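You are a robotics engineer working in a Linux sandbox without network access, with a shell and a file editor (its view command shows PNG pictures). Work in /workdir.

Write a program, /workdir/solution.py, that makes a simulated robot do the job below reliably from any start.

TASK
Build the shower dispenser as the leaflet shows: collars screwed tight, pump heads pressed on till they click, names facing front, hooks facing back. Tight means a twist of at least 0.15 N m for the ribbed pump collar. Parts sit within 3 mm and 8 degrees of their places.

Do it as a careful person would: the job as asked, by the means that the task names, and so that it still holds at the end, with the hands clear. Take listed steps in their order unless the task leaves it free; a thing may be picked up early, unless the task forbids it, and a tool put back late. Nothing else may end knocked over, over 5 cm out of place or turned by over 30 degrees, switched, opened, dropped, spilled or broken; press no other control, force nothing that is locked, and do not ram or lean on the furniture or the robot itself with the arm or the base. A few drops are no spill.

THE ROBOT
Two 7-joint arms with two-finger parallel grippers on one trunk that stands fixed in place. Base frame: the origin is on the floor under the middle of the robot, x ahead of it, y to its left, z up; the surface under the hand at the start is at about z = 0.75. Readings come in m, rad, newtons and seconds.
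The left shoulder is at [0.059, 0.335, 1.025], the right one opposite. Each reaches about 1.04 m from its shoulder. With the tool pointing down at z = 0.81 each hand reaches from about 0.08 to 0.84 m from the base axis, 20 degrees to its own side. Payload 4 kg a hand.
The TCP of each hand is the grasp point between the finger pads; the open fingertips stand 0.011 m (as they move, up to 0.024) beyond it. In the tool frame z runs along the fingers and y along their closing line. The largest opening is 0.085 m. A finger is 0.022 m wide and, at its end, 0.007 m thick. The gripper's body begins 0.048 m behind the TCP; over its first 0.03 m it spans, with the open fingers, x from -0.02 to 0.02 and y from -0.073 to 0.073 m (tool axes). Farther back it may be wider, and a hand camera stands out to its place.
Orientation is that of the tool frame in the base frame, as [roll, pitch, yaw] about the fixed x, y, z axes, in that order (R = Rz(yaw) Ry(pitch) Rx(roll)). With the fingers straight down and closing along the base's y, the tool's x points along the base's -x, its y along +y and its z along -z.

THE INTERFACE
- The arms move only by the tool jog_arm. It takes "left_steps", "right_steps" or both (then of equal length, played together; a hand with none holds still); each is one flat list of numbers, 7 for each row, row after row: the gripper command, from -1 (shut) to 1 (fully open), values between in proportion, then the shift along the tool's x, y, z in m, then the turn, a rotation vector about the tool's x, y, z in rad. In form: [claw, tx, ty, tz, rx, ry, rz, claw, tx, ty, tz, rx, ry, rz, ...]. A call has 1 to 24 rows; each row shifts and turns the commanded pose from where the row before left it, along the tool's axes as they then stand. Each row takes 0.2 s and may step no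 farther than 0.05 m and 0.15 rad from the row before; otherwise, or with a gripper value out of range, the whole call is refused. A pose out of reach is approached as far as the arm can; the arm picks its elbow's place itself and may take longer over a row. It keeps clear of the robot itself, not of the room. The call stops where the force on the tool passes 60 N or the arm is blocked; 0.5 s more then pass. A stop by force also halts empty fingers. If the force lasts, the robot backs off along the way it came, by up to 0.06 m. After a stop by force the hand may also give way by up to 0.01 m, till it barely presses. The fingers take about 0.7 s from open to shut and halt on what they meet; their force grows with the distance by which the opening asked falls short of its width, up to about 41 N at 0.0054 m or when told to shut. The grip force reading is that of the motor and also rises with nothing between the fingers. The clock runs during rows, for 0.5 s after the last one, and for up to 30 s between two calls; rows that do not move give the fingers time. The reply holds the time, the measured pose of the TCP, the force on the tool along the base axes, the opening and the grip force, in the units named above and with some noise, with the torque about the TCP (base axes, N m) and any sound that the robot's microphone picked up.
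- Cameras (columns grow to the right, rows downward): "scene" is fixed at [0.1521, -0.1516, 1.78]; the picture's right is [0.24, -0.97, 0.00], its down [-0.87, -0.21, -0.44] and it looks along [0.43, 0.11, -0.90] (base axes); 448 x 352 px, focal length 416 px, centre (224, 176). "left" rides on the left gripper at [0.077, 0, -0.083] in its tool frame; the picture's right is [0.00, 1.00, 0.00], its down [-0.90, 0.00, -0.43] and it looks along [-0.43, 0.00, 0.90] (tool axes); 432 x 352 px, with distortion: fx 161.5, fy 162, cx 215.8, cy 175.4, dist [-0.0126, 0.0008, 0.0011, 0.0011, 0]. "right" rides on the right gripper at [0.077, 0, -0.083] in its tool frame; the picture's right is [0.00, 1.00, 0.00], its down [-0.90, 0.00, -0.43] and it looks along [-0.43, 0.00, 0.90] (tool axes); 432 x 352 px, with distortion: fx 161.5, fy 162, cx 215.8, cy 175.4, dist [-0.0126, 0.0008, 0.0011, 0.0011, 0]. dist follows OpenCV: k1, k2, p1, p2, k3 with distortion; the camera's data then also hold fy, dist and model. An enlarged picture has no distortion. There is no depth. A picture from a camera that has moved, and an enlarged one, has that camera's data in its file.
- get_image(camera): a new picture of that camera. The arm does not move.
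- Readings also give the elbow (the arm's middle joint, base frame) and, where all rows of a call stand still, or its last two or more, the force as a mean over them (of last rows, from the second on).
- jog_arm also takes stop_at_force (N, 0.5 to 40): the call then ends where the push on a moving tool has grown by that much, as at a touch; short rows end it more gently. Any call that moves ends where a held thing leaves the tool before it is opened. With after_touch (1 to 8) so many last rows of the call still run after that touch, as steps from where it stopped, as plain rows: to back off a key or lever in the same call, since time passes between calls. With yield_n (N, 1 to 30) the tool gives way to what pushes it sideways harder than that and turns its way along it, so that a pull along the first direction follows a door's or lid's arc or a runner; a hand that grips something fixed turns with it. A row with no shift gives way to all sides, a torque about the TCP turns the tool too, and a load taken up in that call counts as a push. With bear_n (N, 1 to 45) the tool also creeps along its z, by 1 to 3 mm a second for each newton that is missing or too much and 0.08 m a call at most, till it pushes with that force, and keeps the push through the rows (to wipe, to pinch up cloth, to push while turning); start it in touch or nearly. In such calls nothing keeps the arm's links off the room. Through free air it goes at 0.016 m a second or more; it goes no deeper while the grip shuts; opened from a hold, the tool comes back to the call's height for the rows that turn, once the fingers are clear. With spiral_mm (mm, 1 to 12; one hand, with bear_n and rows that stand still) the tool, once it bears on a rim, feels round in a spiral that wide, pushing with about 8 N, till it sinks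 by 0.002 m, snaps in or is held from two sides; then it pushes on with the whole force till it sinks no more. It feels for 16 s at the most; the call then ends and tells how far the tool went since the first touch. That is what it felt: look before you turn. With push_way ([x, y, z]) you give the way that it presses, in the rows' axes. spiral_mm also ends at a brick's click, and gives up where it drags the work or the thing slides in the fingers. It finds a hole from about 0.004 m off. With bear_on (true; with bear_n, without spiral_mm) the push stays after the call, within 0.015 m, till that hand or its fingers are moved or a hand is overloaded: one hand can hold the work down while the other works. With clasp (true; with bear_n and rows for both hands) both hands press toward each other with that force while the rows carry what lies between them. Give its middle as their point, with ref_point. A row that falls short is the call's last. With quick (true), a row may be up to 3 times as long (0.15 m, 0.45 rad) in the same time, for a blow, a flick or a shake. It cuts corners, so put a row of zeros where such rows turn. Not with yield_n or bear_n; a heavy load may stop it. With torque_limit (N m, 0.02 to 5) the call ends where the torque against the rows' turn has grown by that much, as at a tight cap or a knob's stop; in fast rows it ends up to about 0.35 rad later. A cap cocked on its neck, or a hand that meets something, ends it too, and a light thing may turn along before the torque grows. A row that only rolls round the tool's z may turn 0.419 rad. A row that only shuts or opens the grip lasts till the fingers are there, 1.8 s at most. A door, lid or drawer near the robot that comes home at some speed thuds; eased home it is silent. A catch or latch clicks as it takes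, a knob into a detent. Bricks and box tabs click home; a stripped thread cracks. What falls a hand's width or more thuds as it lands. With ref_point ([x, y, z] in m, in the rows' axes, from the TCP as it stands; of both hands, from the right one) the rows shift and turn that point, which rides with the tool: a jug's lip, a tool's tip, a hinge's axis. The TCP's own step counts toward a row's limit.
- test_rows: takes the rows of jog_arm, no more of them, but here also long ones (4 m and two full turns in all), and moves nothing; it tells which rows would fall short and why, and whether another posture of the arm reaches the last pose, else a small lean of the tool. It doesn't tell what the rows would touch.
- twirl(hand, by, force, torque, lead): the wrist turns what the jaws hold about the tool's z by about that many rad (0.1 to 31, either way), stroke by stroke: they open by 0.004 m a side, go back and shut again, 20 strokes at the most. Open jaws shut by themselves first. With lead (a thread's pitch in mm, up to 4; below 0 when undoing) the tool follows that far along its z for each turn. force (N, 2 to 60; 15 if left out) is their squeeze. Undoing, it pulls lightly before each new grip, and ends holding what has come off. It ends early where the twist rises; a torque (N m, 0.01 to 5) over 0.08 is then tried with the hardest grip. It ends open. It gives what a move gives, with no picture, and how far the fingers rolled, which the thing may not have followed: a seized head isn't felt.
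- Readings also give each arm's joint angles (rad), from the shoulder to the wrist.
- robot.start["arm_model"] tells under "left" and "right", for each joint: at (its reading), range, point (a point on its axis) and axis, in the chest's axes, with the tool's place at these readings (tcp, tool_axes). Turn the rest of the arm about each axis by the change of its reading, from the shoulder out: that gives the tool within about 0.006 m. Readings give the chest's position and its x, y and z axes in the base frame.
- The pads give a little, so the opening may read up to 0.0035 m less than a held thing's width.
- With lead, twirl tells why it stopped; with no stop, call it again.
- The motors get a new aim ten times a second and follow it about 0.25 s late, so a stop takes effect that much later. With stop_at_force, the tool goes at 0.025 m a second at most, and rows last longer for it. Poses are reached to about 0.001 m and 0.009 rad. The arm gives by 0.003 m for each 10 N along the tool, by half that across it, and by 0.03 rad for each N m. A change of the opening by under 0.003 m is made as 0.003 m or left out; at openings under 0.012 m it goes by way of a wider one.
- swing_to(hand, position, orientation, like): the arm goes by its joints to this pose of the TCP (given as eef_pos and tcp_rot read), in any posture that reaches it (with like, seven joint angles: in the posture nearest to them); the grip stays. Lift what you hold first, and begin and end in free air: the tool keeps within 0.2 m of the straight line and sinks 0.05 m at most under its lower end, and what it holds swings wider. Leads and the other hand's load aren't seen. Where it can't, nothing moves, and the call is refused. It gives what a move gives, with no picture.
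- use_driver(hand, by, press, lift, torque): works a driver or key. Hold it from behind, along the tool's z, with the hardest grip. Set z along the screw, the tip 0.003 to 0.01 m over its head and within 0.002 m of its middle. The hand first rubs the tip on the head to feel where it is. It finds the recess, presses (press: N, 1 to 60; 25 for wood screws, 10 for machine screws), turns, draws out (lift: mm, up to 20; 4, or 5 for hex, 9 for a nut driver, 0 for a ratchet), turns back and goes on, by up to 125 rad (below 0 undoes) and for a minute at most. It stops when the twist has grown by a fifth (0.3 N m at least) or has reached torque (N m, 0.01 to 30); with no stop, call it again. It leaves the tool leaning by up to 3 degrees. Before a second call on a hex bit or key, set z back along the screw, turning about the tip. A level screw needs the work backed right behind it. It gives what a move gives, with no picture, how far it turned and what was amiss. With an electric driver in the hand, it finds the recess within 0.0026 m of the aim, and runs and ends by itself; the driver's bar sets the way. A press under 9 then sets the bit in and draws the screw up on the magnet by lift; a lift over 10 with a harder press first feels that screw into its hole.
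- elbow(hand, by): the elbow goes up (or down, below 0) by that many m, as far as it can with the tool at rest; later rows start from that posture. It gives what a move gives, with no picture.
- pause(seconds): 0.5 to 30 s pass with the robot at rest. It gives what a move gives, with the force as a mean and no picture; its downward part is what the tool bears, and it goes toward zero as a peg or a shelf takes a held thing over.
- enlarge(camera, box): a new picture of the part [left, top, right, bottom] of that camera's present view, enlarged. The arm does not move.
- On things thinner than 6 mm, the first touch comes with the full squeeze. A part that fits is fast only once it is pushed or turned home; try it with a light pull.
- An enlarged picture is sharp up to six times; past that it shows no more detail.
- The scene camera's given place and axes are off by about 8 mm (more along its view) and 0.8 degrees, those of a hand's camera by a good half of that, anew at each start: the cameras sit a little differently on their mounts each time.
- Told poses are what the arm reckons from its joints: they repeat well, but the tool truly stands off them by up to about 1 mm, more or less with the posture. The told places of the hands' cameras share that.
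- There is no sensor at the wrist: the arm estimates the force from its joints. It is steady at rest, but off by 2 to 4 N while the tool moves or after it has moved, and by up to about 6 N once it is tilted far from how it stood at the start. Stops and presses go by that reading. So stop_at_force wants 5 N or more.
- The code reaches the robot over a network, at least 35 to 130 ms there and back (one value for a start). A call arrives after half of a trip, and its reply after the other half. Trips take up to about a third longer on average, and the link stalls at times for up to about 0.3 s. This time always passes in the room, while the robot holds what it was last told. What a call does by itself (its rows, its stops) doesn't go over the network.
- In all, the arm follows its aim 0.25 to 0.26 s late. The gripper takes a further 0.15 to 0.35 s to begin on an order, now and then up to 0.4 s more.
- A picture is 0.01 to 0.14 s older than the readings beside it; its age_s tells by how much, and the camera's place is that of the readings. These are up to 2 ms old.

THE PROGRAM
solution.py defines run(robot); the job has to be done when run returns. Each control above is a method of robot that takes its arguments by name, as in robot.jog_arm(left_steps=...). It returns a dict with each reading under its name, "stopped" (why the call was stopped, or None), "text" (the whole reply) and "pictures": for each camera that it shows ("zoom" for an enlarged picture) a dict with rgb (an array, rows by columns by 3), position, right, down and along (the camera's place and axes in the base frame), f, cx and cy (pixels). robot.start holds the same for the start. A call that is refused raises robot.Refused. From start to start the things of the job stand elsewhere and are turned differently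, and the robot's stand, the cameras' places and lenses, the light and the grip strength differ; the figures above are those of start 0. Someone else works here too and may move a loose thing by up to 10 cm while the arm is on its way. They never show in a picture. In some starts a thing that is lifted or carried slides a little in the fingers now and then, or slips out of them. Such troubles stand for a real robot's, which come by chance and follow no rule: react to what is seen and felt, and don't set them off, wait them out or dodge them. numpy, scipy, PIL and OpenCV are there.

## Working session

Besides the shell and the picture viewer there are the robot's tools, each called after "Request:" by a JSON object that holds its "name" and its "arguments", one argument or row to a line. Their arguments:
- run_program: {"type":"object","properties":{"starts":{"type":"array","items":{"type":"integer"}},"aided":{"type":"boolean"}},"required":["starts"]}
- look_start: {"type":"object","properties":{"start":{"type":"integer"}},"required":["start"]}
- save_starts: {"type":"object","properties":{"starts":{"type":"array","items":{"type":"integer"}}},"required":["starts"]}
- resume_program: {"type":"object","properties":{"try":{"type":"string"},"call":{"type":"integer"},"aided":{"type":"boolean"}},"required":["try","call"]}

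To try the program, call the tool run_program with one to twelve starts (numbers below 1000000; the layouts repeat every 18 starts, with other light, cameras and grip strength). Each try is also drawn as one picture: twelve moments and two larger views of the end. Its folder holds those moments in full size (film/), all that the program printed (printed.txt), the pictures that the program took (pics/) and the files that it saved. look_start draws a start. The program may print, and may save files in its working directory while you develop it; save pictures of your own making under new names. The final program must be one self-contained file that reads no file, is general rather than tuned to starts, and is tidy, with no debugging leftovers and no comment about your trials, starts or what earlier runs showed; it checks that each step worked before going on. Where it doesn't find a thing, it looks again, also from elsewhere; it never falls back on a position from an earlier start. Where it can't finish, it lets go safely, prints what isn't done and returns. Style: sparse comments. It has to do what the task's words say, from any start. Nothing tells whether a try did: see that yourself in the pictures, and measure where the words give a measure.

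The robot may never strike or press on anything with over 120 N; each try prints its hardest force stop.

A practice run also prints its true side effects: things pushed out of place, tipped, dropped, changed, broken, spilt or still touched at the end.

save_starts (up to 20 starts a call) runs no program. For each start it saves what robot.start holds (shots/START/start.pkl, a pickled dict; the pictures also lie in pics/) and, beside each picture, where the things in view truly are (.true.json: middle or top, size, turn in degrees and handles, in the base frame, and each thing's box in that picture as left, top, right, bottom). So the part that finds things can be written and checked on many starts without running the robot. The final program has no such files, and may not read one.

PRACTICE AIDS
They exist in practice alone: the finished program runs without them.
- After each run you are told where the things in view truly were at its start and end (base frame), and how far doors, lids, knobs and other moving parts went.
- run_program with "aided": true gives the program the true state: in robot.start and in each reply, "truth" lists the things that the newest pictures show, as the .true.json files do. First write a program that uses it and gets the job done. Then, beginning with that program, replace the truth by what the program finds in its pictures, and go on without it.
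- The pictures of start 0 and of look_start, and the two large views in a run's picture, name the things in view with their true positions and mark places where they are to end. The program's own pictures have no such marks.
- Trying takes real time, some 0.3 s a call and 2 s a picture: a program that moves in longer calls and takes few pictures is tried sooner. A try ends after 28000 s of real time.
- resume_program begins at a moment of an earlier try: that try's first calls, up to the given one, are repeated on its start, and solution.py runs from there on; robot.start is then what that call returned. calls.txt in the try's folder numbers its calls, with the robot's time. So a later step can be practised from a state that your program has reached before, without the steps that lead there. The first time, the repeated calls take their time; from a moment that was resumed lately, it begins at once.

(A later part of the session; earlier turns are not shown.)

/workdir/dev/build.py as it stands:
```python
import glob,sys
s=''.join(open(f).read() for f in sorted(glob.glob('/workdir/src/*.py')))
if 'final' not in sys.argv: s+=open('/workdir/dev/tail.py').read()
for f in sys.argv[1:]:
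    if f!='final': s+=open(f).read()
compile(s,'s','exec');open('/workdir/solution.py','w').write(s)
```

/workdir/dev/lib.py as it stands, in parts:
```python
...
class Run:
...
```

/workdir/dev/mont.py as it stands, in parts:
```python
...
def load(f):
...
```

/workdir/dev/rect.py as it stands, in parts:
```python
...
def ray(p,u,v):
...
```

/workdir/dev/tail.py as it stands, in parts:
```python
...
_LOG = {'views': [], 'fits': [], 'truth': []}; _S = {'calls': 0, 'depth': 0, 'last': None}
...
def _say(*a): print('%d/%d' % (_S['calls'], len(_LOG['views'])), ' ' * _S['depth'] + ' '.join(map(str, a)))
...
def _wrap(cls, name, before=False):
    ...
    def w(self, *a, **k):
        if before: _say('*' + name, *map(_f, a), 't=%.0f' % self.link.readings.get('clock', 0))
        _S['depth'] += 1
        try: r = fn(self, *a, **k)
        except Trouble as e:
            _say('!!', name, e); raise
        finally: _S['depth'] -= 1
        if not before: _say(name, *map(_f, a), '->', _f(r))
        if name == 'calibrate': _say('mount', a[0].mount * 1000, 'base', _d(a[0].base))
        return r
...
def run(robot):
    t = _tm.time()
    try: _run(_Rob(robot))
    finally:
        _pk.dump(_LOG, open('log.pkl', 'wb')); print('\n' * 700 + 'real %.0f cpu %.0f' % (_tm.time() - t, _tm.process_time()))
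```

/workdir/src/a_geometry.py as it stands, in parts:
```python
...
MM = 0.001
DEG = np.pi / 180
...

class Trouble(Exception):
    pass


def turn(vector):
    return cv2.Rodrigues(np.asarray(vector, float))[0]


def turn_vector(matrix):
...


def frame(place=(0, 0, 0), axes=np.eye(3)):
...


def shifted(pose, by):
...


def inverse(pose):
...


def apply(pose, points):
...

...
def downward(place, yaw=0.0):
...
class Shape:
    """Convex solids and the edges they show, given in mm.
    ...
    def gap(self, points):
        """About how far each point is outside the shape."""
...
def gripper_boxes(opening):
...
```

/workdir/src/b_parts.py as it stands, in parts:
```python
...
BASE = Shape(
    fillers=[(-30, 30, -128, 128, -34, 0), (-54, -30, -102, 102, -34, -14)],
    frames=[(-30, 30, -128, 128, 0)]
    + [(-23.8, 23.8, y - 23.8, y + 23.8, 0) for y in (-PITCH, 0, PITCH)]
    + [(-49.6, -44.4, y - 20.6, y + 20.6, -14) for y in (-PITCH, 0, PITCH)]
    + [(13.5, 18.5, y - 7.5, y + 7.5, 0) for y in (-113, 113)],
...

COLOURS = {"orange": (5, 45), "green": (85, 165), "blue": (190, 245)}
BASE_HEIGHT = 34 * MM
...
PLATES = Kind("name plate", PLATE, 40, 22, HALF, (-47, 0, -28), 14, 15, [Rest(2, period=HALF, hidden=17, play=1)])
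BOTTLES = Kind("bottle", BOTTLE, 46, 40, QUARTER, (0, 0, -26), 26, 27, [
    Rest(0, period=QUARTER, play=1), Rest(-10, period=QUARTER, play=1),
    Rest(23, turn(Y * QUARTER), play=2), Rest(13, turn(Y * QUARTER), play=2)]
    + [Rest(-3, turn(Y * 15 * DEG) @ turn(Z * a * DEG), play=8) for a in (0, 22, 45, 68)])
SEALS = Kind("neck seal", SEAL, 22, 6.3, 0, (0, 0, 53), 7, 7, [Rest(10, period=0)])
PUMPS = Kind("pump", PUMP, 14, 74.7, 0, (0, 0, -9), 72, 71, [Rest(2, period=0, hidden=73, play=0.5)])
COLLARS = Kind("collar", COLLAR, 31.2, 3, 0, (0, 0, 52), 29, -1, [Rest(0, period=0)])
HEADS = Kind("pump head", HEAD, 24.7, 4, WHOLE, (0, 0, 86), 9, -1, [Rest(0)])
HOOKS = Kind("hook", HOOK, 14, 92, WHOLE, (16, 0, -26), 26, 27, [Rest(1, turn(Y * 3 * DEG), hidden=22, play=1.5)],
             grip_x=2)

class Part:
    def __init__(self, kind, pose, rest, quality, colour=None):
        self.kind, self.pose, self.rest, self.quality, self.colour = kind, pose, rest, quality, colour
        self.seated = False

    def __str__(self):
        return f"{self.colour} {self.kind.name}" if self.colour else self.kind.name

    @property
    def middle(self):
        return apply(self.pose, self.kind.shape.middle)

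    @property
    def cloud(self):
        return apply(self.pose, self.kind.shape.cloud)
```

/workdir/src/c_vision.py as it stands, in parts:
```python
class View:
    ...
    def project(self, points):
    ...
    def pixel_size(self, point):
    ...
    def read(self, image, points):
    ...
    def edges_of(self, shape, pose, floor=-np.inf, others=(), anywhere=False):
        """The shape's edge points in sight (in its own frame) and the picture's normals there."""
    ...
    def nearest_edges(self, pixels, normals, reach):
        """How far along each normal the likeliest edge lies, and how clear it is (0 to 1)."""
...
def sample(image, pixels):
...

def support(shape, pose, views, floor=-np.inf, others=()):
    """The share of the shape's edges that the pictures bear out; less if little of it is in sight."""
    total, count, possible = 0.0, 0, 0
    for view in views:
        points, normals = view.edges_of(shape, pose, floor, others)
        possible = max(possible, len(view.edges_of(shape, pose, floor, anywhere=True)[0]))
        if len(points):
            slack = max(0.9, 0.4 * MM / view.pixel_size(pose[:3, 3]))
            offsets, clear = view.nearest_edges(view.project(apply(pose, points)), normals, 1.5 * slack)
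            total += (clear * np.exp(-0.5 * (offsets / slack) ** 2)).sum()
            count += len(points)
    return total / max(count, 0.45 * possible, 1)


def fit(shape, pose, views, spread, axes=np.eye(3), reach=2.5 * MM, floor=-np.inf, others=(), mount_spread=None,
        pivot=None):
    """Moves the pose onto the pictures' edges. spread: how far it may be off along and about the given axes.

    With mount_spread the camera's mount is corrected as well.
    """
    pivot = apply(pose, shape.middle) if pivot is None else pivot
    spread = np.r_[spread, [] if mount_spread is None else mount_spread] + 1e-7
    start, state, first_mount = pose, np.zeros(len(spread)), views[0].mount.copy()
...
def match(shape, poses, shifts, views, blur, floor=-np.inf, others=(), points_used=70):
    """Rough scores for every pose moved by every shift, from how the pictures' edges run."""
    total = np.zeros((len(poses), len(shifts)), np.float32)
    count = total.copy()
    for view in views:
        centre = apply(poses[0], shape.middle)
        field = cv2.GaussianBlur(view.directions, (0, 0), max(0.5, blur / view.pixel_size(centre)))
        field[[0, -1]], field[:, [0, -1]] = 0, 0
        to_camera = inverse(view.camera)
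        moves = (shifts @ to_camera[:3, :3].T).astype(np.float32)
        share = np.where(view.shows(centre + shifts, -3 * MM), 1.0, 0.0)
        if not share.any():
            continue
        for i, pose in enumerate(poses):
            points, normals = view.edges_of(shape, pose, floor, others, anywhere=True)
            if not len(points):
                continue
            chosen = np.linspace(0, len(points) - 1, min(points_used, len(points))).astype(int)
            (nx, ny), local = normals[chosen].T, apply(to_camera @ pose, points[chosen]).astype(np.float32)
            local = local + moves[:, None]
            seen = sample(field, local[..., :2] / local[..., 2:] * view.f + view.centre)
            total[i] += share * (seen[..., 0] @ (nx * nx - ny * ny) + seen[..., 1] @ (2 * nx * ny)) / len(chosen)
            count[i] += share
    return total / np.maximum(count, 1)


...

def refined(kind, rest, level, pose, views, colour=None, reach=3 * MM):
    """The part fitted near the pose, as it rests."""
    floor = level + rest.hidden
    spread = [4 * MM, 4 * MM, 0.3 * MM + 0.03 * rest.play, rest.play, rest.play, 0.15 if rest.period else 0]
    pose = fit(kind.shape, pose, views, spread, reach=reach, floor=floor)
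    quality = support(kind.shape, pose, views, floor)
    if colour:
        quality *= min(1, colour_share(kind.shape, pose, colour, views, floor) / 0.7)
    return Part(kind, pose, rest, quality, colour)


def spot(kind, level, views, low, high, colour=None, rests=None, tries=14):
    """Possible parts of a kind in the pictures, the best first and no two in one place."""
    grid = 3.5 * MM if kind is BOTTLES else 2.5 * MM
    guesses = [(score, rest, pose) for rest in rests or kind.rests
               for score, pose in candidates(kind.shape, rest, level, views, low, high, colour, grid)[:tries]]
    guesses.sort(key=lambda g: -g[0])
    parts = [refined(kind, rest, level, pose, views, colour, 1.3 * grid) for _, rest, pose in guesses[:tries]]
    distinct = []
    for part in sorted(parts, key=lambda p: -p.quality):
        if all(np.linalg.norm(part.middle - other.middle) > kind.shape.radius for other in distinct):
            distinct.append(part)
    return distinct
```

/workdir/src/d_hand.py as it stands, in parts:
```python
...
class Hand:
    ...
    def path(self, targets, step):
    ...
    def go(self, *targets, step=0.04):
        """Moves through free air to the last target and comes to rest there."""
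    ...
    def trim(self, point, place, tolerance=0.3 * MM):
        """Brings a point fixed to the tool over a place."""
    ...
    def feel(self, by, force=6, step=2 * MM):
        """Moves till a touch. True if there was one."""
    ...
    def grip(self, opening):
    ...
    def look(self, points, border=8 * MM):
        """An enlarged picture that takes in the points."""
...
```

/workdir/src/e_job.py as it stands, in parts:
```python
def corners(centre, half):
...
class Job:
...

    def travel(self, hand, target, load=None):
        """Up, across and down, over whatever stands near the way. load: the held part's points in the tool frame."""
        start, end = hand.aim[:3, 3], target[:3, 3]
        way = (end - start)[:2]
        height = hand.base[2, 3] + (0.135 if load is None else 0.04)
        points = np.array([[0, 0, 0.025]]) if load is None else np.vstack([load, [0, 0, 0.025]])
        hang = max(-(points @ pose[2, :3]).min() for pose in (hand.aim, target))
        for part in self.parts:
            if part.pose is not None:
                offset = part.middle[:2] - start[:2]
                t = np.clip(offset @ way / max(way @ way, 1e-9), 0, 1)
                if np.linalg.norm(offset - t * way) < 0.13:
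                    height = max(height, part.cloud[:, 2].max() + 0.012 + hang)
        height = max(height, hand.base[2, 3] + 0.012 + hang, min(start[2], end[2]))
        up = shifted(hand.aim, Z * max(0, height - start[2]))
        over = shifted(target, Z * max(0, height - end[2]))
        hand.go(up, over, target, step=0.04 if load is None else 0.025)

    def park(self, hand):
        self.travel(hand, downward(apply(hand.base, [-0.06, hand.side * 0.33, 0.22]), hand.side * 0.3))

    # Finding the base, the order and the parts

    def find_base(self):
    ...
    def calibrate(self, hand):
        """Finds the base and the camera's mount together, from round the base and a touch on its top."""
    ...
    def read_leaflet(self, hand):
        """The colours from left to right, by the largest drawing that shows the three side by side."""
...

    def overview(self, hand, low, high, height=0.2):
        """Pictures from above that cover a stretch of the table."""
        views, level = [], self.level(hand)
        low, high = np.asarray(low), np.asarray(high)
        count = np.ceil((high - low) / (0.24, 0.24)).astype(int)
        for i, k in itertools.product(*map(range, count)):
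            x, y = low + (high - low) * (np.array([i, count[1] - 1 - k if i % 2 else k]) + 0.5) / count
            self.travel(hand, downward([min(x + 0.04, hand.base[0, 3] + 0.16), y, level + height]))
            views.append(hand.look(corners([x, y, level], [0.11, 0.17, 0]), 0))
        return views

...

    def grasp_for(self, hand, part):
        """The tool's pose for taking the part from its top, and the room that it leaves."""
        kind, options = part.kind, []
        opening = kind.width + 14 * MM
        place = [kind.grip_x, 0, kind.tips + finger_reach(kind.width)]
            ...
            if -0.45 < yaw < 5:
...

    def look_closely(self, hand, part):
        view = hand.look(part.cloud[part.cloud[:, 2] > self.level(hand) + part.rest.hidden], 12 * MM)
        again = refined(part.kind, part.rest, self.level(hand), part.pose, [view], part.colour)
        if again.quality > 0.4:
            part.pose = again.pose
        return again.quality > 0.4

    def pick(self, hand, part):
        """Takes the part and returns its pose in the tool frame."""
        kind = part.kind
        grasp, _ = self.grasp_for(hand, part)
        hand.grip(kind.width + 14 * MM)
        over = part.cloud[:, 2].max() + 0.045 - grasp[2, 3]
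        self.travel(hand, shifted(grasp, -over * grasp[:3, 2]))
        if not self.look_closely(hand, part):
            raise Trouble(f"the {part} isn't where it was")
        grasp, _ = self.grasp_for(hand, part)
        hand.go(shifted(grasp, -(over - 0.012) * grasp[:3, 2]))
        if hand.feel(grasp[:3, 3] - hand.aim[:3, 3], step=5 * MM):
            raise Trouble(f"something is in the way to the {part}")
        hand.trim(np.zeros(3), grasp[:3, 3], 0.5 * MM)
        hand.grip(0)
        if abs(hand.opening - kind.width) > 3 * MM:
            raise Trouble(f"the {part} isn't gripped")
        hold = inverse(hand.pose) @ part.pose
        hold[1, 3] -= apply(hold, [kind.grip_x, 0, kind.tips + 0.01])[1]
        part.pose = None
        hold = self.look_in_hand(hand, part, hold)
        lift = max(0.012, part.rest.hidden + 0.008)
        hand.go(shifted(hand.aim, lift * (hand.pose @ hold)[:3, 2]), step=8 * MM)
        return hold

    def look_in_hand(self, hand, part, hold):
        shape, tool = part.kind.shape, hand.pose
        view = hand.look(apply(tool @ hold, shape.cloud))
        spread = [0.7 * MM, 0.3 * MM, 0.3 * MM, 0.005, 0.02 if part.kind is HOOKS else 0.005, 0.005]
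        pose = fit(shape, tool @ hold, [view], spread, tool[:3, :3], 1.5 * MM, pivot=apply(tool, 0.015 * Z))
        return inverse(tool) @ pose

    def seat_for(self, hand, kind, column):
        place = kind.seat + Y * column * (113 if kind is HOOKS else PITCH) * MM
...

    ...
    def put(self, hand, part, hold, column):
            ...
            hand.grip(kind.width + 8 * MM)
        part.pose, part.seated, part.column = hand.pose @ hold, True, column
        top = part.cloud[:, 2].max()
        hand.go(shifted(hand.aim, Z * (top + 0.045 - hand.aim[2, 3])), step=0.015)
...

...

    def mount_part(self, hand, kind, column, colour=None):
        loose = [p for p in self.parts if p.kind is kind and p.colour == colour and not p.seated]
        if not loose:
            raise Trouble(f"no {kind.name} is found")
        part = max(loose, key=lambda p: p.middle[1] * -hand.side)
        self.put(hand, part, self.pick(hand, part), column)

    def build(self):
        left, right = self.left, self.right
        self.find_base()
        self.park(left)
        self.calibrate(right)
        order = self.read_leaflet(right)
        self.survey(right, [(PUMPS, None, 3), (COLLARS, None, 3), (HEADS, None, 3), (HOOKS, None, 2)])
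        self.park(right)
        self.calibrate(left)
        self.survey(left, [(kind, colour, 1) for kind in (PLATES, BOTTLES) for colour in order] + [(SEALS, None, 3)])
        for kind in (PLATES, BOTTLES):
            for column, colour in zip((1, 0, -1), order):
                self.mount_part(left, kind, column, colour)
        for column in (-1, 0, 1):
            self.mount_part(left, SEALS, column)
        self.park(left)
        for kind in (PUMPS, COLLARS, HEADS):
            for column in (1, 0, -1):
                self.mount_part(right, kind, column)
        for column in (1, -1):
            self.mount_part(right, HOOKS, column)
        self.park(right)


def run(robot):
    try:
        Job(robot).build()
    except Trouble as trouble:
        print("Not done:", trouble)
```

View /workdir/tmp/a.png

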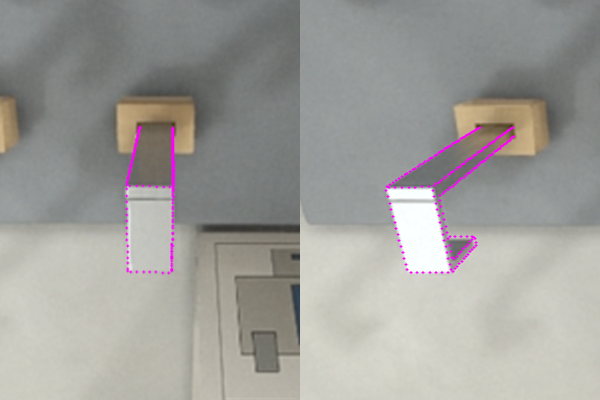

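```bash
cd /workdir && cat > tmp/t.py <<'E'
import json,glob
for s in range(18):
    T={}
    for f in glob.glob(f'shots/{s}/pics/*.true.json'):
        for t in json.load(open(f))['things']: T[(t['name'],tuple(t['centre']))]=t
    by=[t['centre'][1] for t in T.values() if t['name']=='orange name plate'][0]-.18
    print(s,'by %.3f'%by,' | '.join('%s %d %d z%d yaw%d t%d'%(t['name'][0],t['centre'][0]*1000,(t['centre'][1]-by)*1000,t['centre'][2]*1000,t['yaw'],t['tilt']) for t in sorted(T.values(),key=lambda t:t['name']) if 'bottle' in t['name']))
E
python3 tmp/t.py; cat runs/008_start1/calls.txt | sed -n '60,80p' | cut -c1-200
```

```text
0 by -0.125 b 689 437 z800 yaw-139 t17 | g 594 184 z803 yaw144 t0 | o 606 269 z803 yaw-130 t0
1 by -0.025 b 623 315 z803 yaw-166 t0 | g 650 180 z803 yaw-90 t0 | o 689 419 z803 yaw2 t0
2 by -0.075 b 429 439 z799 yaw139 t16 | g 650 180 z803 yaw-90 t0 | o 405 192 z803 yaw-133 t0
3 by 0.025 b 630 416 z803 yaw-85 t0 | g 400 185 z803 yaw144 t0 | o 664 302 z803 yaw-132 t0
4 by 0.025 b 585 205 z803 yaw180 t0 | g 650 180 z803 yaw-90 t0 | o 702 270 z803 yaw-86 t0
5 by 0.025 b 650 394 z803 yaw-111 t0 | g 629 184 z803 yaw165 t0 | o 696 277 z803 yaw30 t0
6 by -0.125 b 534 396 z803 yaw81 t0 | g 602 182 z803 yaw130 t0 | o 656 478 z773 yaw118 t90
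7 by -0.025 b 650 416 z803 yaw-76 t0 | g 650 180 z803 yaw-90 t0 | o 650 260 z803 yaw-90 t0
8 by -0.125 b 676 484 z773 yaw-173 t90 | g 650 180 z803 yaw-90 t0 | o 587 285 z803 yaw-81 t0
9 by -0.025 b 698 285 z803 yaw36 t0 | g 669 183 z803 yaw-96 t0 | o 587 416 z803 yaw-109 t0
10 by -0.025 b 467 412 z803 yaw105 t0 | g 595 186 z803 yaw25 t0 | o 625 416 z803 yaw-110 t0
11 by -0.075 b 402 310 z803 yaw21 t0 | g 756 251 z793 yaw97 t0 | o 657 335 z803 yaw-150 t0
12 by 0.075 b 404 385 z803 yaw-43 t0 | g 650 180 z803 yaw-90 t0 | o 685 408 z803 yaw-59 t0
13 by 0.025 b 634 400 z803 yaw88 t0 | g 650 180 z803 yaw-90 t0 | o 409 329 z803 yaw168 t0
14 by 0.025 b 412 370 z803 yaw93 t0 | g 650 180 z803 yaw-90 t0 | o 608 392 z803 yaw114 t0
15 by -0.025 b 607 378 z803 yaw139 t0 | g 650 180 z803 yaw-90 t0 | o 703 303 z803 yaw58 t0
16 by -0.075 b 510 407 z803 yaw-7 t0 | g 605 190 z803 yaw66 t0 | o 598 361 z803 yaw-33 t0
17 by 0.025 b 405 240 z803 yaw-124 t0 | g 650 180 z803 yaw-90 t0 | o 633 312 z803 yaw-59 t0
60 127.8 s jog_arm
61 129.4 s jog_arm
62 130.4 s jog_arm
63 131.4 s jog_arm
64 133.3 s jog_arm
65 133.4 s enlarge
66 135.2 s jog_arm
67 137.6 s jog_arm
68 137.7 s enlarge
69 138.9 s jog_arm
70 139.9 s jog_arm
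71 140.9 s jog_arm
72 141.9 s jog_arm
73 142.9 s jog_arm
74 143.9 s jog_arm
75 145.6 s jog_arm
76 146.6 s jog_arm
77 147.6 s jog_arm
78 148.7 s jog_arm
79 149.7 s jog_arm
80 150.7 s jog_arm
```

```bash
cd /workdir && cat dev/rect.py | head -20; python3 dev/mont.py tmp/a.png 2 1.3 shots/11/pics/*scene.png shots/6/pics/*scene.png $(ls runs/008_start1/pics/*_zoom.png | sed -n '8p;20p'); python3 -c "
import json,glob
d=json.load(open(glob.glob('shots/11/pics/*scene.true.json')[0]))
print({k:v for k,v in d.items() if k!='things'}); print(set(t['name'] for t in d['things']))"
```

```text
import pickle,numpy as np,cv2,sys
def pic(f):
    r=pickle.load(open(f,'rb')); return list(r['pictures'].values())[0]
def ray(p,u,v):
    d=p['along']+p['right']*(u-p['cx'])/p['f']+p['down']*(v-p['cy'])/p['f']; return d/np.linalg.norm(d)
def tri(obs):
    A=np.zeros((3,3));b=np.zeros(3)
    for p,u,v in obs:
        d=ray(p,u,v);M=np.eye(3)-np.outer(d,d);A+=M;b+=M@p['position']
    return np.linalg.solve(A,b)
if __name__=='__main__':
    a,b,c=[pic(f'runs/005_start1/rc{k}.pkl') for k in (0,2,8)]
    s=1/0.9
    for n,pa,pb,pc in [('tl',(44,114),(1102-778,199),(89,751-628)),('br',(347,185),(821-778,139),(308,807-628)),('ledge',(78,83),(1066-778,209),(111,728-628)),('pocket',(91,124),(1063-778,193),(122,758-628)),('pocket2',(150,177),(1016-778,147),(164,800-628)),('slot',(95,89),None,(124,733-628)),('hook',(66,168),(1106-778,157),(102,792-628))]:
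        print(n,tri([(p,q[0]*s,q[1]*s) for p,q in((a,pa),(b,pb),(c,pc)) if q]).round(4))
    print({k:v for k,v in a.items() if k!='rgb'},a['rgb'].shape)
{'time_s': 0.0}
{'ribbed pump collar', 'green name plate', 'dispenser pump', 'blue dispenser bottle', 'hanging hook', 'orange dispenser bottle', 'green dispenser bottle', 'blue name plate', 'orange name plate', 'pump head', 'neck seal'}
```

View /workdir/tmp/a.png

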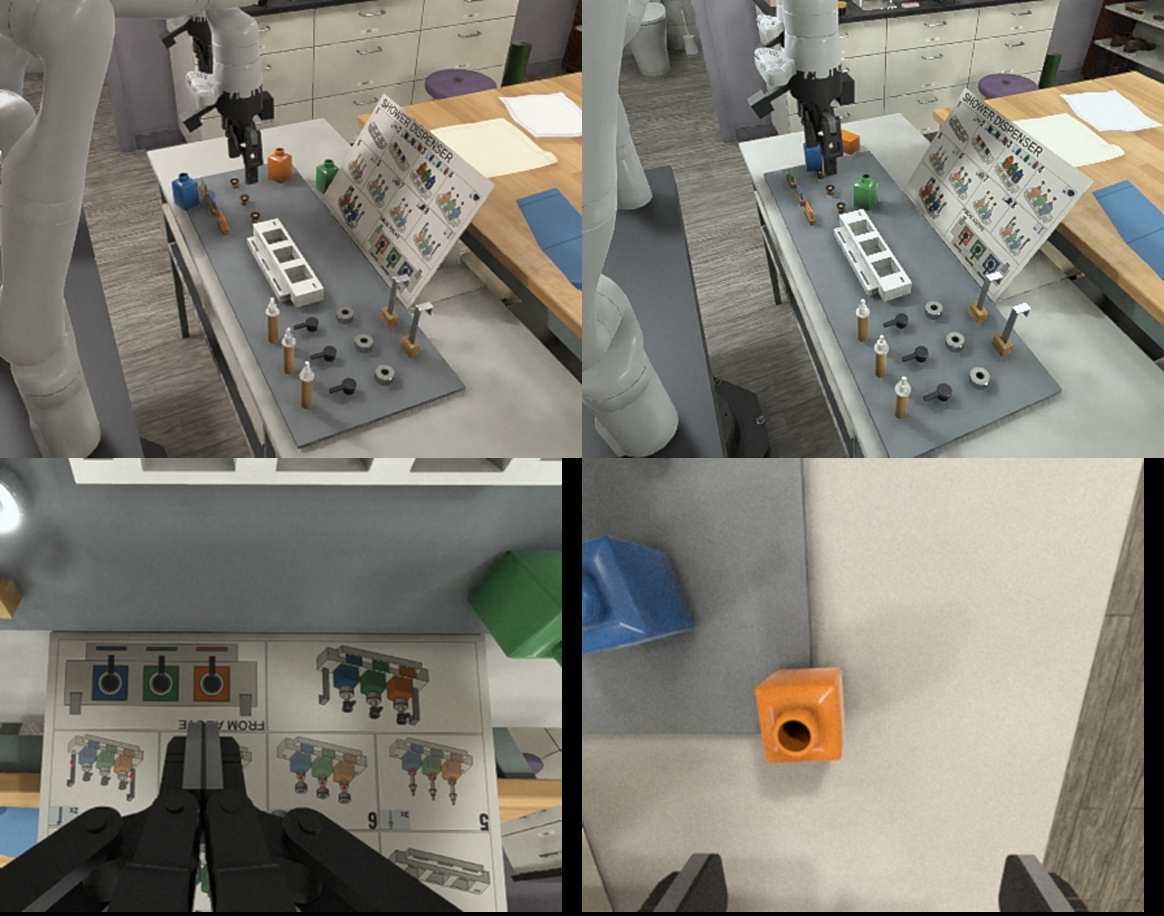

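```bash
cd /workdir && cat > tmp/t.py <<'E'
import pickle,numpy as np,sys
sys.path.insert(0,'dev')
from rect import ray
for s,by,off,pts in((11,-.075,0,[(325,190,1,0),(410,307,-1,0),(383,95,1,1),(493,185,-1,1)]),(6,-.125,582,[(908,185,1,0),(998,300,-1,0),(962,88,1,1),(1092,180,-1,1)])):
    p=pickle.load(open(f'shots/{s}/start.pkl','rb'))['pictures']['scene']
    for u,v,sg,top in pts:
        d=ray(p,(u-off)/1.3,v/1.3);c=p['position']
        if not top: q=c+d*(.75-c[2])/d[2]; print(s,'foot',(q-[0,by,0]).round(3))
        elif sg==1: q=c+d*(by+.21-c[1])/d[1]; print(s,'top',(q-[0,by,0]).round(3)); zt=q[2]
        else: q=c+d*(zt-c[2])/d[2]; print(s,'top',(q-[0,by,0]).round(3))
E
python3 tmp/t.py
```

```text
11 foot [0.752 0.26  0.75 ]
11 foot [ 0.733 -0.2    0.75 ]
11 top [0.868 0.21  1.017]
11 top [ 0.87  -0.207  1.017]
6 foot [0.739 0.253 0.75 ]
6 foot [ 0.727 -0.182  0.75 ]
6 top [0.842 0.21  1.022]
6 top [ 0.847 -0.2    1.022]
```

```bash
cd /workdir && python3 - <<'E'
import re
p='src/c_vision.py';s=open(p).read()
a=s.index('def support(');b=s.index('def fit(')
s=s[:a]+'''def both_ways(normals):
    """Weights for the edges that run mainly one way and for those across them: one long line is no match."""
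    return (normals @ np.linalg.eigh(normals.T @ normals)[1]) ** 2


def support(shape, pose, views, floor=-np.inf, others=()):
    """The share of the shape's edges that the pictures bear out; less if little of it is in sight."""
    total, count, possible = np.zeros(2), np.zeros(2), 0
    for view in views:
        points, normals = view.edges_of(shape, pose, floor, others)
        possible = max(possible, len(view.edges_of(shape, pose, floor, anywhere=True)[0]))
        if len(points):
            slack = max(0.9, 0.4 * MM / view.pixel_size(pose[:3, 3]))
            offsets, clear = view.nearest_edges(view.project(apply(pose, points)), normals, 1.5 * slack)
            weights = both_ways(normals)
            total += (clear * np.exp(-0.5 * (offsets / slack) ** 2)) @ weights
            count += weights.sum(0)
    return float(np.sqrt(np.prod(total / np.maximum(count, 1))) * min(1, count.sum() / (0.45 * possible + 1)))


'''+s[b:]
s=s.replace('''            (nx, ny), local = normals[chosen].T, apply(to_camera @ pose, points[chosen]).astype(np.float32)
            local = local + moves[:, None]
            seen = sample(field, local[..., :2] / local[..., 2:] * view.f + view.centre)
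            total[i] += share * (seen[..., 0] @ (nx * nx - ny * ny) + seen[..., 1] @ (2 * nx * ny)) / len(chosen)
''','''            (nx, ny), weights = normals[chosen].T, both_ways(normals[chosen])
            local = apply(to_camera @ pose, points[chosen]).astype(np.float32) + moves[:, None]
            seen = sample(field, local[..., :2] / local[..., 2:] * view.f + view.centre)
            agreed = (seen[..., 0] * (nx * nx - ny * ny) + seen[..., 1] * 2 * nx * ny) @ weights / (weights.sum(0) + 1)
            total[i] += share * np.sqrt(agreed.clip(0).prod(1))
''')
s=s.replace('''def refined(kind, rest, level, pose, views, colour=None, reach=3 * MM):''','''def refined(kind, rest, level, pose, views, colour=None, reach=3 * MM, others=()):''')
s=s.replace('''    pose = fit(kind.shape, pose, views, spread, reach=reach, floor=floor)
    quality = support(kind.shape, pose, views, floor)
''','''    others = [(shape, at) for shape, at in others if np.linalg.norm((at - pose)[:2, 3]) < shape.radius + 0.12]
    pose = fit(kind.shape, pose, views, spread, reach=reach, floor=floor, others=others)
    quality = support(kind.shape, pose, views, floor, others)
    cloud = apply(pose, kind.shape.cloud)
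    if any((shape.gap(apply(inverse(at), cloud)) < -2 * MM).mean() > 0.05 for shape, at in others):
        quality = 0
''')
s=s.replace("def spot(kind, level, views, low, high, colour=None, rests=None, tries=14):","def spot(kind, level, views, low, high, colour=None, others=(), rests=None, tries=14):")
s=s.replace("views, colour, 1.3 * grid) for _","views, colour, 1.3 * grid, others) for _")
open(p,'w').write(s)
E
cat > tmp/t.py <<'E'
exec(open('/workdir/dev/lib.py').read())
import time
r=Run('008')
for ns,lo,hi,W in ((range(8,12),(.35,-.59),(.81,-.13),[(PUMPS,None,3),(HOOKS,None,2),(COLLARS,None,3),(HEADS,None,3)]),(range(17,21),(.35,.09),(.81,.55),[(k,c,1) for k in (BOTTLES,PLATES) for c in COLOURS]+[(SEALS,None,3)])):
    V=[r.view(n) for n in ns];O=[(BASE,frame([.541,-.024,.794]))]
    for k,c,n in W:
        t=time.time();F=spot(k,.760,V,lo,hi,c,O);O+=[(k.shape,p.pose) for p in F[:n]]
        print(k.name,c,'%.1fs'%(time.time()-t),[(tuple((p.middle[:2]*1000).astype(int).tolist()),round(p.quality,2)) for p in F[:n+2]])
E
python3 tmp/t.py
```

```text
pump None 2.2s [((439, -293), 0.76), ((439, -213), 0.73), ((439, -373), 0.64), ((553, -221), 0.39), ((553, -283), 0.36)]
hook None 6.5s [((679, -253), 0.67), ((787, -250), 0.49), ((398, -445), 0.39), ((663, -450), 0.28)]
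collar None 2.0s [((589, -213), 0.68), ((589, -293), 0.67), ((442, -203), 0.62), ((589, -373), 0.54), ((442, -307), 0.33)]
pump head None 9.7s [((506, -213), 0.64), ((506, -373), 0.6), ((506, -293), 0.59), ((670, -314), 0.27), ((457, -200), 0)]
bottle orange 5.6s [((687, 394), 0.69)]
bottle green 4.1s [((648, 155), 0.64)]
bottle blue 5.8s [((621, 291), 0.58)]
name plate orange 1.1s [((663, 398), 0.43), ((447, 159), 0.38), ((715, 395), 0.28)]
name plate green 0.8s [((453, 315), 0.53), ((645, 166), 0), ((663, 132), 0)]
name plate blue 1.1s [((453, 234), np.float32(0.46)), ((625, 266), np.float32(0.31)), ((642, 299), 0.2)]
neck seal None 1.6s [((533, 155), 0.71), ((533, 315), 0.69), ((533, 235), 0.58), ((770, 89), 0.31), ((455, 170), 0.25)]
```

```bash
cd /workdir && python3 - <<'E'
p='src/c_vision.py';s=open(p).read()
s=s.replace('''    return float(np.sqrt(np.prod(total / np.maximum(count, 1))) * min(1, count.sum() / (0.45 * possible + 1)))
''','''    return float(balanced(total, count) * min(1, count.sum() / (0.45 * possible + 1)))
''')
s=s.replace('''def support(shape''','''def balanced(total, count):
    return np.prod((total.clip(0) / np.maximum(count, 1)) ** (0.2 + 0.6 * count / max(count.sum(), 1)), axis=-1)


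def support(shape''')
s=s.replace('''            agreed = (seen[..., 0] * (nx * nx - ny * ny) + seen[..., 1] * 2 * nx * ny) @ weights / (weights.sum(0) + 1)
            total[i] += share * np.sqrt(agreed.clip(0).prod(1))
''','''            agreed = seen[..., 0] * (nx * nx - ny * ny) + seen[..., 1] * 2 * nx * ny
            total[i] += share * balanced(agreed @ weights, weights.sum(0))
''')
open(p,'w').write(s)

p='src/a_geometry.py';s=open(p).read()
s=s.replace('''class Trouble(Exception):
    pass
''','''class Trouble(Exception):
    """The job can't go on."""


class Lost(Trouble):
    """A part isn't where it should be; it may be looked for again."""
''')
open(p,'w').write(s)

p='src/b_parts.py';s=open(p).read()
s=s.replace('''COLOURS = {''','''SHEET = Shape(fillers=[(0, 8, -218, 218, 0, 305)])
SHEET_IN_BASE = frame([0.186, 0, -0.044], turn(Y * 24 * DEG))

COLOURS = {''')
s=s.replace('HOOK, 14, 92,','HOOK, 14, 96,').replace('grip_x=2)','grip_x=3)')
s=s.replace('''    @property
    def middle(self):''','''    @property
    def upright(self):
        return self.pose[2, 2] > 0.85

    @property
    def middle(self):''')
open(p,'w').write(s)

p='src/e_job.py';s=open(p).read()
a=s.index('    def travel(');b=s.index('    def park(')
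s=s[:a]+'''    def travel(self, hand, target, load=None):
        """Up, across and down, over whatever stands near the way. load: the held part's points in the tool frame."""
        start, end = hand.aim[:3, 3], target[:3, 3]
        way = (end - start)[:2]
        height = hand.base[2, 3] + (0.135 if load is None else 0.04)
        points = np.array([[0, 0, 0.025]]) if load is None else np.vstack([load, [0, 0, 0.025]])
        hang = max(-(points @ pose[2, :3]).min() for pose in (hand.aim, target))
        for part in self.parts:
            if part.pose is not None:
                offset = part.middle[:2] - start[:2]
                t = np.clip(offset @ way / max(way @ way, 1e-9), 0, 1)
                if np.linalg.norm(offset - t * way) < 0.13:
                    height = max(height, part.cloud[:, 2].max() + 0.012 + hang)
        height = max(height, hand.base[2, 3] + 0.012 + hang, min(start[2], end[2]))
        up = shifted(hand.aim, Z * max(0, height - start[2]))
        over = shifted(target, Z * max(0, height - end[2]))
        stops = [up, over, target]
        if np.linalg.norm(turn_vector(up[:3, :3].T @ over[:3, :3])) > 0.6:
            stops[1:1] = [shifted(pose, X * min(0, hand.base[0, 3] + 0.14 - pose[0, 3])) for pose in (up, over)]
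        hand.go(*stops, step=0.04 if load is None else 0.025)

'''+s[b:]
a=s.index('    def overview(');b=s.index('    def grasp_for(')
s=s[:a]+'''    def overview(self, hand, low, high, height):
        """Pictures from above that show each place in a stretch of the table from several sides."""
        views, level = [], self.level(hand)
        low, high = np.asarray(low), np.asarray(high)
        count = np.maximum(2, np.round((high - low) / 0.15)).astype(int)
        hand.grip(0.085)
        for i, k in itertools.product(*map(range, count)):
            x, y = low + (high - low) * (np.array([i, count[1] - 1 - k if i % 2 else k]) + 0.5) / count
            self.travel(hand, downward([min(x + 0.02, hand.base[0, 3] + 0.16), y, level + height]))
            views.append(hand.look(corners([x, y, level], [0.13, 0.16, 0]), 0))
        return views

    def survey(self, hand, wanted, height=0.2):
        """Finds afresh the loose parts on the hand's side of the base."""
        x, y = hand.base[:2, 3]
        ends = sorted((y + hand.side * 0.11, y + hand.side * 0.57))
        low, high = (x - 0.19, ends[0]), (x + 0.27, ends[1])
        views = self.overview(hand, low, high, height)
        self.parts = [p for p in self.parts if p.seated or p.kind not in [kind for kind, _, _ in wanted]]
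        for kind, colour, count in wanted:
            count -= sum(p.kind is kind and p.colour == colour for p in self.parts)
            if count:
                found = spot(kind, self.level(hand), views, low, high, colour, self.obstacles(hand))
                self.parts += [part for part in found[:count] if part.quality > 0.3]

    # Handling

    def obstacles(self, hand, but=None):
        things = [(p.kind.shape, p.pose) for p in self.parts if p is not but and p.pose is not None]
        return things + [(BASE, hand.base)]

    def clearance(self, hand, part, pose, opening):
        """How far the gripper stays from other things as it comes in along its z."""
        boxes = np.array(gripper_boxes(opening) + [(40, 100, -45, 45, -125, -68)]) * MM
        points = np.vstack([list(itertools.product(*(np.linspace(a, b, 5) for a, b in box.reshape(3, 2))))
                            for box in boxes])
        points = apply(pose, np.vstack([points, points - 0.02 * Z]))
        things = self.obstacles(hand, part) + [(SHEET, hand.base @ SHEET_IN_BASE)]
        return min(shape.gap(apply(inverse(at), points)).min() for shape, at in things)

'''+s[b:]
a=s.index('    def look_closely(');b=s.index('    def seat_for(')
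s=s[:a]+'''    def look_closely(self, hand, part):
        level = self.level(hand)
        view = hand.look(part.cloud[part.cloud[:, 2] > level + part.rest.hidden], 12 * MM)
        tries = [refined(part.kind, part.rest, level, shifted(part.pose, shift * 3 * MM), [view], part.colour)
                 for shift in (0 * X, X, -X, Y, -Y)]
        best = max(tries, key=lambda again: again.quality)
        if best.quality < 0.4:
            raise Lost(f"the {part} isn't where it was")
        part.pose, part.quality = best.pose, best.quality

    def pick(self, hand, part):
        """Takes the part and returns its pose in the tool frame."""
        kind = part.kind
        grasp, _ = self.grasp_for(hand, part)
        hand.grip(kind.width + 14 * MM)
        over = part.cloud[:, 2].max() + 0.045 - grasp[2, 3]
        self.travel(hand, shifted(grasp, -over * grasp[:3, 2]))
        self.look_closely(hand, part)
        grasp, _ = self.grasp_for(hand, part)
        hand.go(shifted(grasp, -(over - 0.012) * grasp[:3, 2]))
        if hand.feel(grasp[:3, 3] - hand.aim[:3, 3], step=5 * MM):
            hand.go(shifted(hand.aim, -over * grasp[:3, 2]))
            raise Lost(f"something is in the way to the {part}")
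        hand.trim(np.zeros(3), grasp[:3, 3], 0.5 * MM)
        hand.grip(0)
        if abs(hand.opening - kind.width) > 3 * MM:
            hand.grip(kind.width + 14 * MM)
            hand.go(shifted(hand.aim, -over * grasp[:3, 2]))
            raise Lost(f"the {part} isn't gripped")
        hold = inverse(hand.pose) @ part.pose
        hold[1, 3] -= apply(hold, [kind.grip_x, 0, kind.tips + 0.01])[1]
        part.pose = None
        hold = self.look_in_hand(hand, part, hold)
        lift = max(0.012, part.rest.hidden + 0.008)
        hand.go(shifted(hand.aim, lift * (hand.pose @ hold)[:3, 2]), step=8 * MM)
        return hold

    def look_in_hand(self, hand, part, hold):
        shape, tool = part.kind.shape, hand.pose
        if hand.opening < part.kind.width - 3 * MM:
            raise Lost(f"the {part} has slipped out")
        view = hand.look(apply(tool @ hold, shape.cloud), 12 * MM)
        spread = [0.4 * MM, 0.2 * MM, 0.3 * MM, 0.003, 0.02 if part.kind is HOOKS else 0.003, 0.003]
        pose = fit(shape, tool @ hold, [view], spread, tool[:3, :3], 1.5 * MM, pivot=apply(tool, 0.015 * Z))
        part.quality = support(shape, pose, [view])
        return inverse(tool) @ pose

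'''+s[b:]
a=s.index('    def mount_part(');b=s.index('def run(')
s=s[:a]+'''    def mount_part(self, hand, kind, column, colour=None):
        for attempt in range(4):
            loose = [p for p in self.parts if p.kind is kind and p.colour == colour and not p.seated and p.upright]
            try:
                if not loose:
                    raise Lost(f"no {kind.name} is found")
                part = max(loose, key=lambda p: p.middle[1] * -hand.side)
                self.put(hand, part, self.pick(hand, part), column)
                return
            except Lost as lost:
                print(lost)
                self.parts = [p for p in self.parts if p.pose is not None]
                self.survey(hand, self.wanted[hand], 0.2 + 0.015 * (attempt + 1))
                if attempt == 1:
                    return

    def build(self):
        left, right = self.left, self.right
        self.find_base()
        self.park(left)
        self.calibrate(right)
        order = self.read_leaflet(right)
        self.wanted = {
            right: [(PUMPS, None, 3), (HOOKS, None, 2), (COLLARS, None, 3), (HEADS, None, 3)],
            left: [(kind, colour, 1) for kind in (BOTTLES, PLATES) for colour in order] + [(SEALS, None, 3)]}
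        self.survey(right, self.wanted[right])
        self.park(right)
        self.calibrate(left)
        self.survey(left, self.wanted[left])
        for kind in (PLATES, BOTTLES):
            for column, colour in zip((1, 0, -1), order):
                self.mount_part(left, kind, column, colour)
        for column in (-1, 0, 1):
            self.mount_part(left, SEALS, column)
        self.park(left)
        for kind in (PUMPS, COLLARS, HEADS):
            for column in (1, 0, -1):
                self.mount_part(right, kind, column)
        for column in (1, -1):
            self.mount_part(right, HOOKS, column)
        self.park(right)


'''+s[b:]
s=s.replace("part.pose, part.seated, part.column = hand.pose @ hold, True, column","part.pose, part.seated, part.column = hand.pose @ hold, True, column\n        part.in_base = apply(inverse(hand.base), part.pose[:3, 3])")
open(p,'w').write(s)

p='dev/tail.py';s=open(p).read()
s=s.replace("print('\\n' * 700 + 'real %.0f cpu %.0f'","print(' ' * 2000 + 'real %.0f cpu %.0f'")
s=s.replace("        if name == 'calibrate':","""        if name in ('look_in_hand', 'inspect', 'look_closely') and _LOG['truth'] and _LOG['truth'][-1]:
            _p = a[0].pose @ r if name == 'look_in_hand' else a[1].pose
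            _m = apply(_p, a[1].kind.shape.middle); _t = _LOG['truth'][-1]
            _t = _t['things'] if isinstance(_t, dict) else _t
            _t = min(_t, key=lambda t: np.linalg.norm(t['centre'] - _m))
            _say('   true-est', _t['name'], (_t['centre'] - _m) * 1000, 'yaw', _t['yaw'], 'tilt', _t['tilt'], 'w%.1f' % (a[0].opening * 1000))
        if name == 'calibrate':""")
open(p,'w').write(s)
E
grep -n "truth" runs/008_start1/calls.txt | head -2; python3 - <<'E'
import pickle
L=pickle.load(open('/workdir/runs/008_start1/log.pkl','rb'))
print(str(L['truth'][24])[:600])
E
python3 tmp/t.py; python3 dev/build.py
```

```text
[{'name': 'orange dispenser bottle', 'centre': [0.689, 0.394, 0.803], 'size': [0.046, 0.046, 0.086], 'yaw': 2.0, 'tilt': 0, 'foot_top_z': [0.76, 0.846]}, {'name': 'neck seal', 'centre': [0.535, 0.315, 0.775], 'size': [0.022, 0.022, 0.01], 'yaw': -90.0, 'tilt': 0, 'foot_top_z': [0.77, 0.78]}, {'name': 'dispenser pump', 'centre': [0.44, -0.215, 0.814], 'size': [0.024, 0.024, 0.104], 'yaw': -90.0, 'tilt': 0, 'foot_top_z': [0.762, 0.866]}, {'name': 'orange name plate', 'centre': [0.494, 0.043, 0.784], 'size': [0.04, 0.004, 0.036], 'yaw': -90.0, 'tilt': 0, 'foot_top_z': [0.766, 0.802]}, {'name': 'g
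pump None 2.1s [((439, -293), 0.76), ((439, -213), 0.72), ((439, -373), 0.64), ((553, -221), 0.37), ((543, -277), 0.28)]
hook None 6.2s [((779, -216), 0.49), ((398, -445), 0.35), ((663, -449), 0.26), ((499, -133), 0)]
collar None 1.9s [((589, -213), 0.67), ((589, -293), 0.66), ((442, -203), 0.63), ((589, -373), 0.54), ((442, -307), 0.33)]
pump head None 9.4s [((506, -213), 0.65), ((506, -373), 0.6), ((506, -293), 0.59), ((670, -314), 0.28), ((348, -498), 0.27)]
bottle orange 5.8s [((687, 394), 0.69)]
bottle green 4.1s [((648, 155), 0.64)]
bottle blue 6.0s [((621, 291), 0.59)]
name plate orange 1.1s [((447, 159), 0.34), ((446, 306), 0.32), ((715, 395), 0.31)]
name plate green 0.8s [((453, 315), 0.56), ((646, 124), 0.37), ((645, 166), 0)]
name plate blue 1.2s [((453, 234), np.float32(0.56)), ((625, 266), np.float32(0.3)), ((595, 281), np.float32(0.16))]
neck seal None 1.6s [((533, 155), 0.71), ((533, 315), 0.69), ((533, 235), 0.58), ((770, 89), 0.31), ((455, 170), 0.29)]
```

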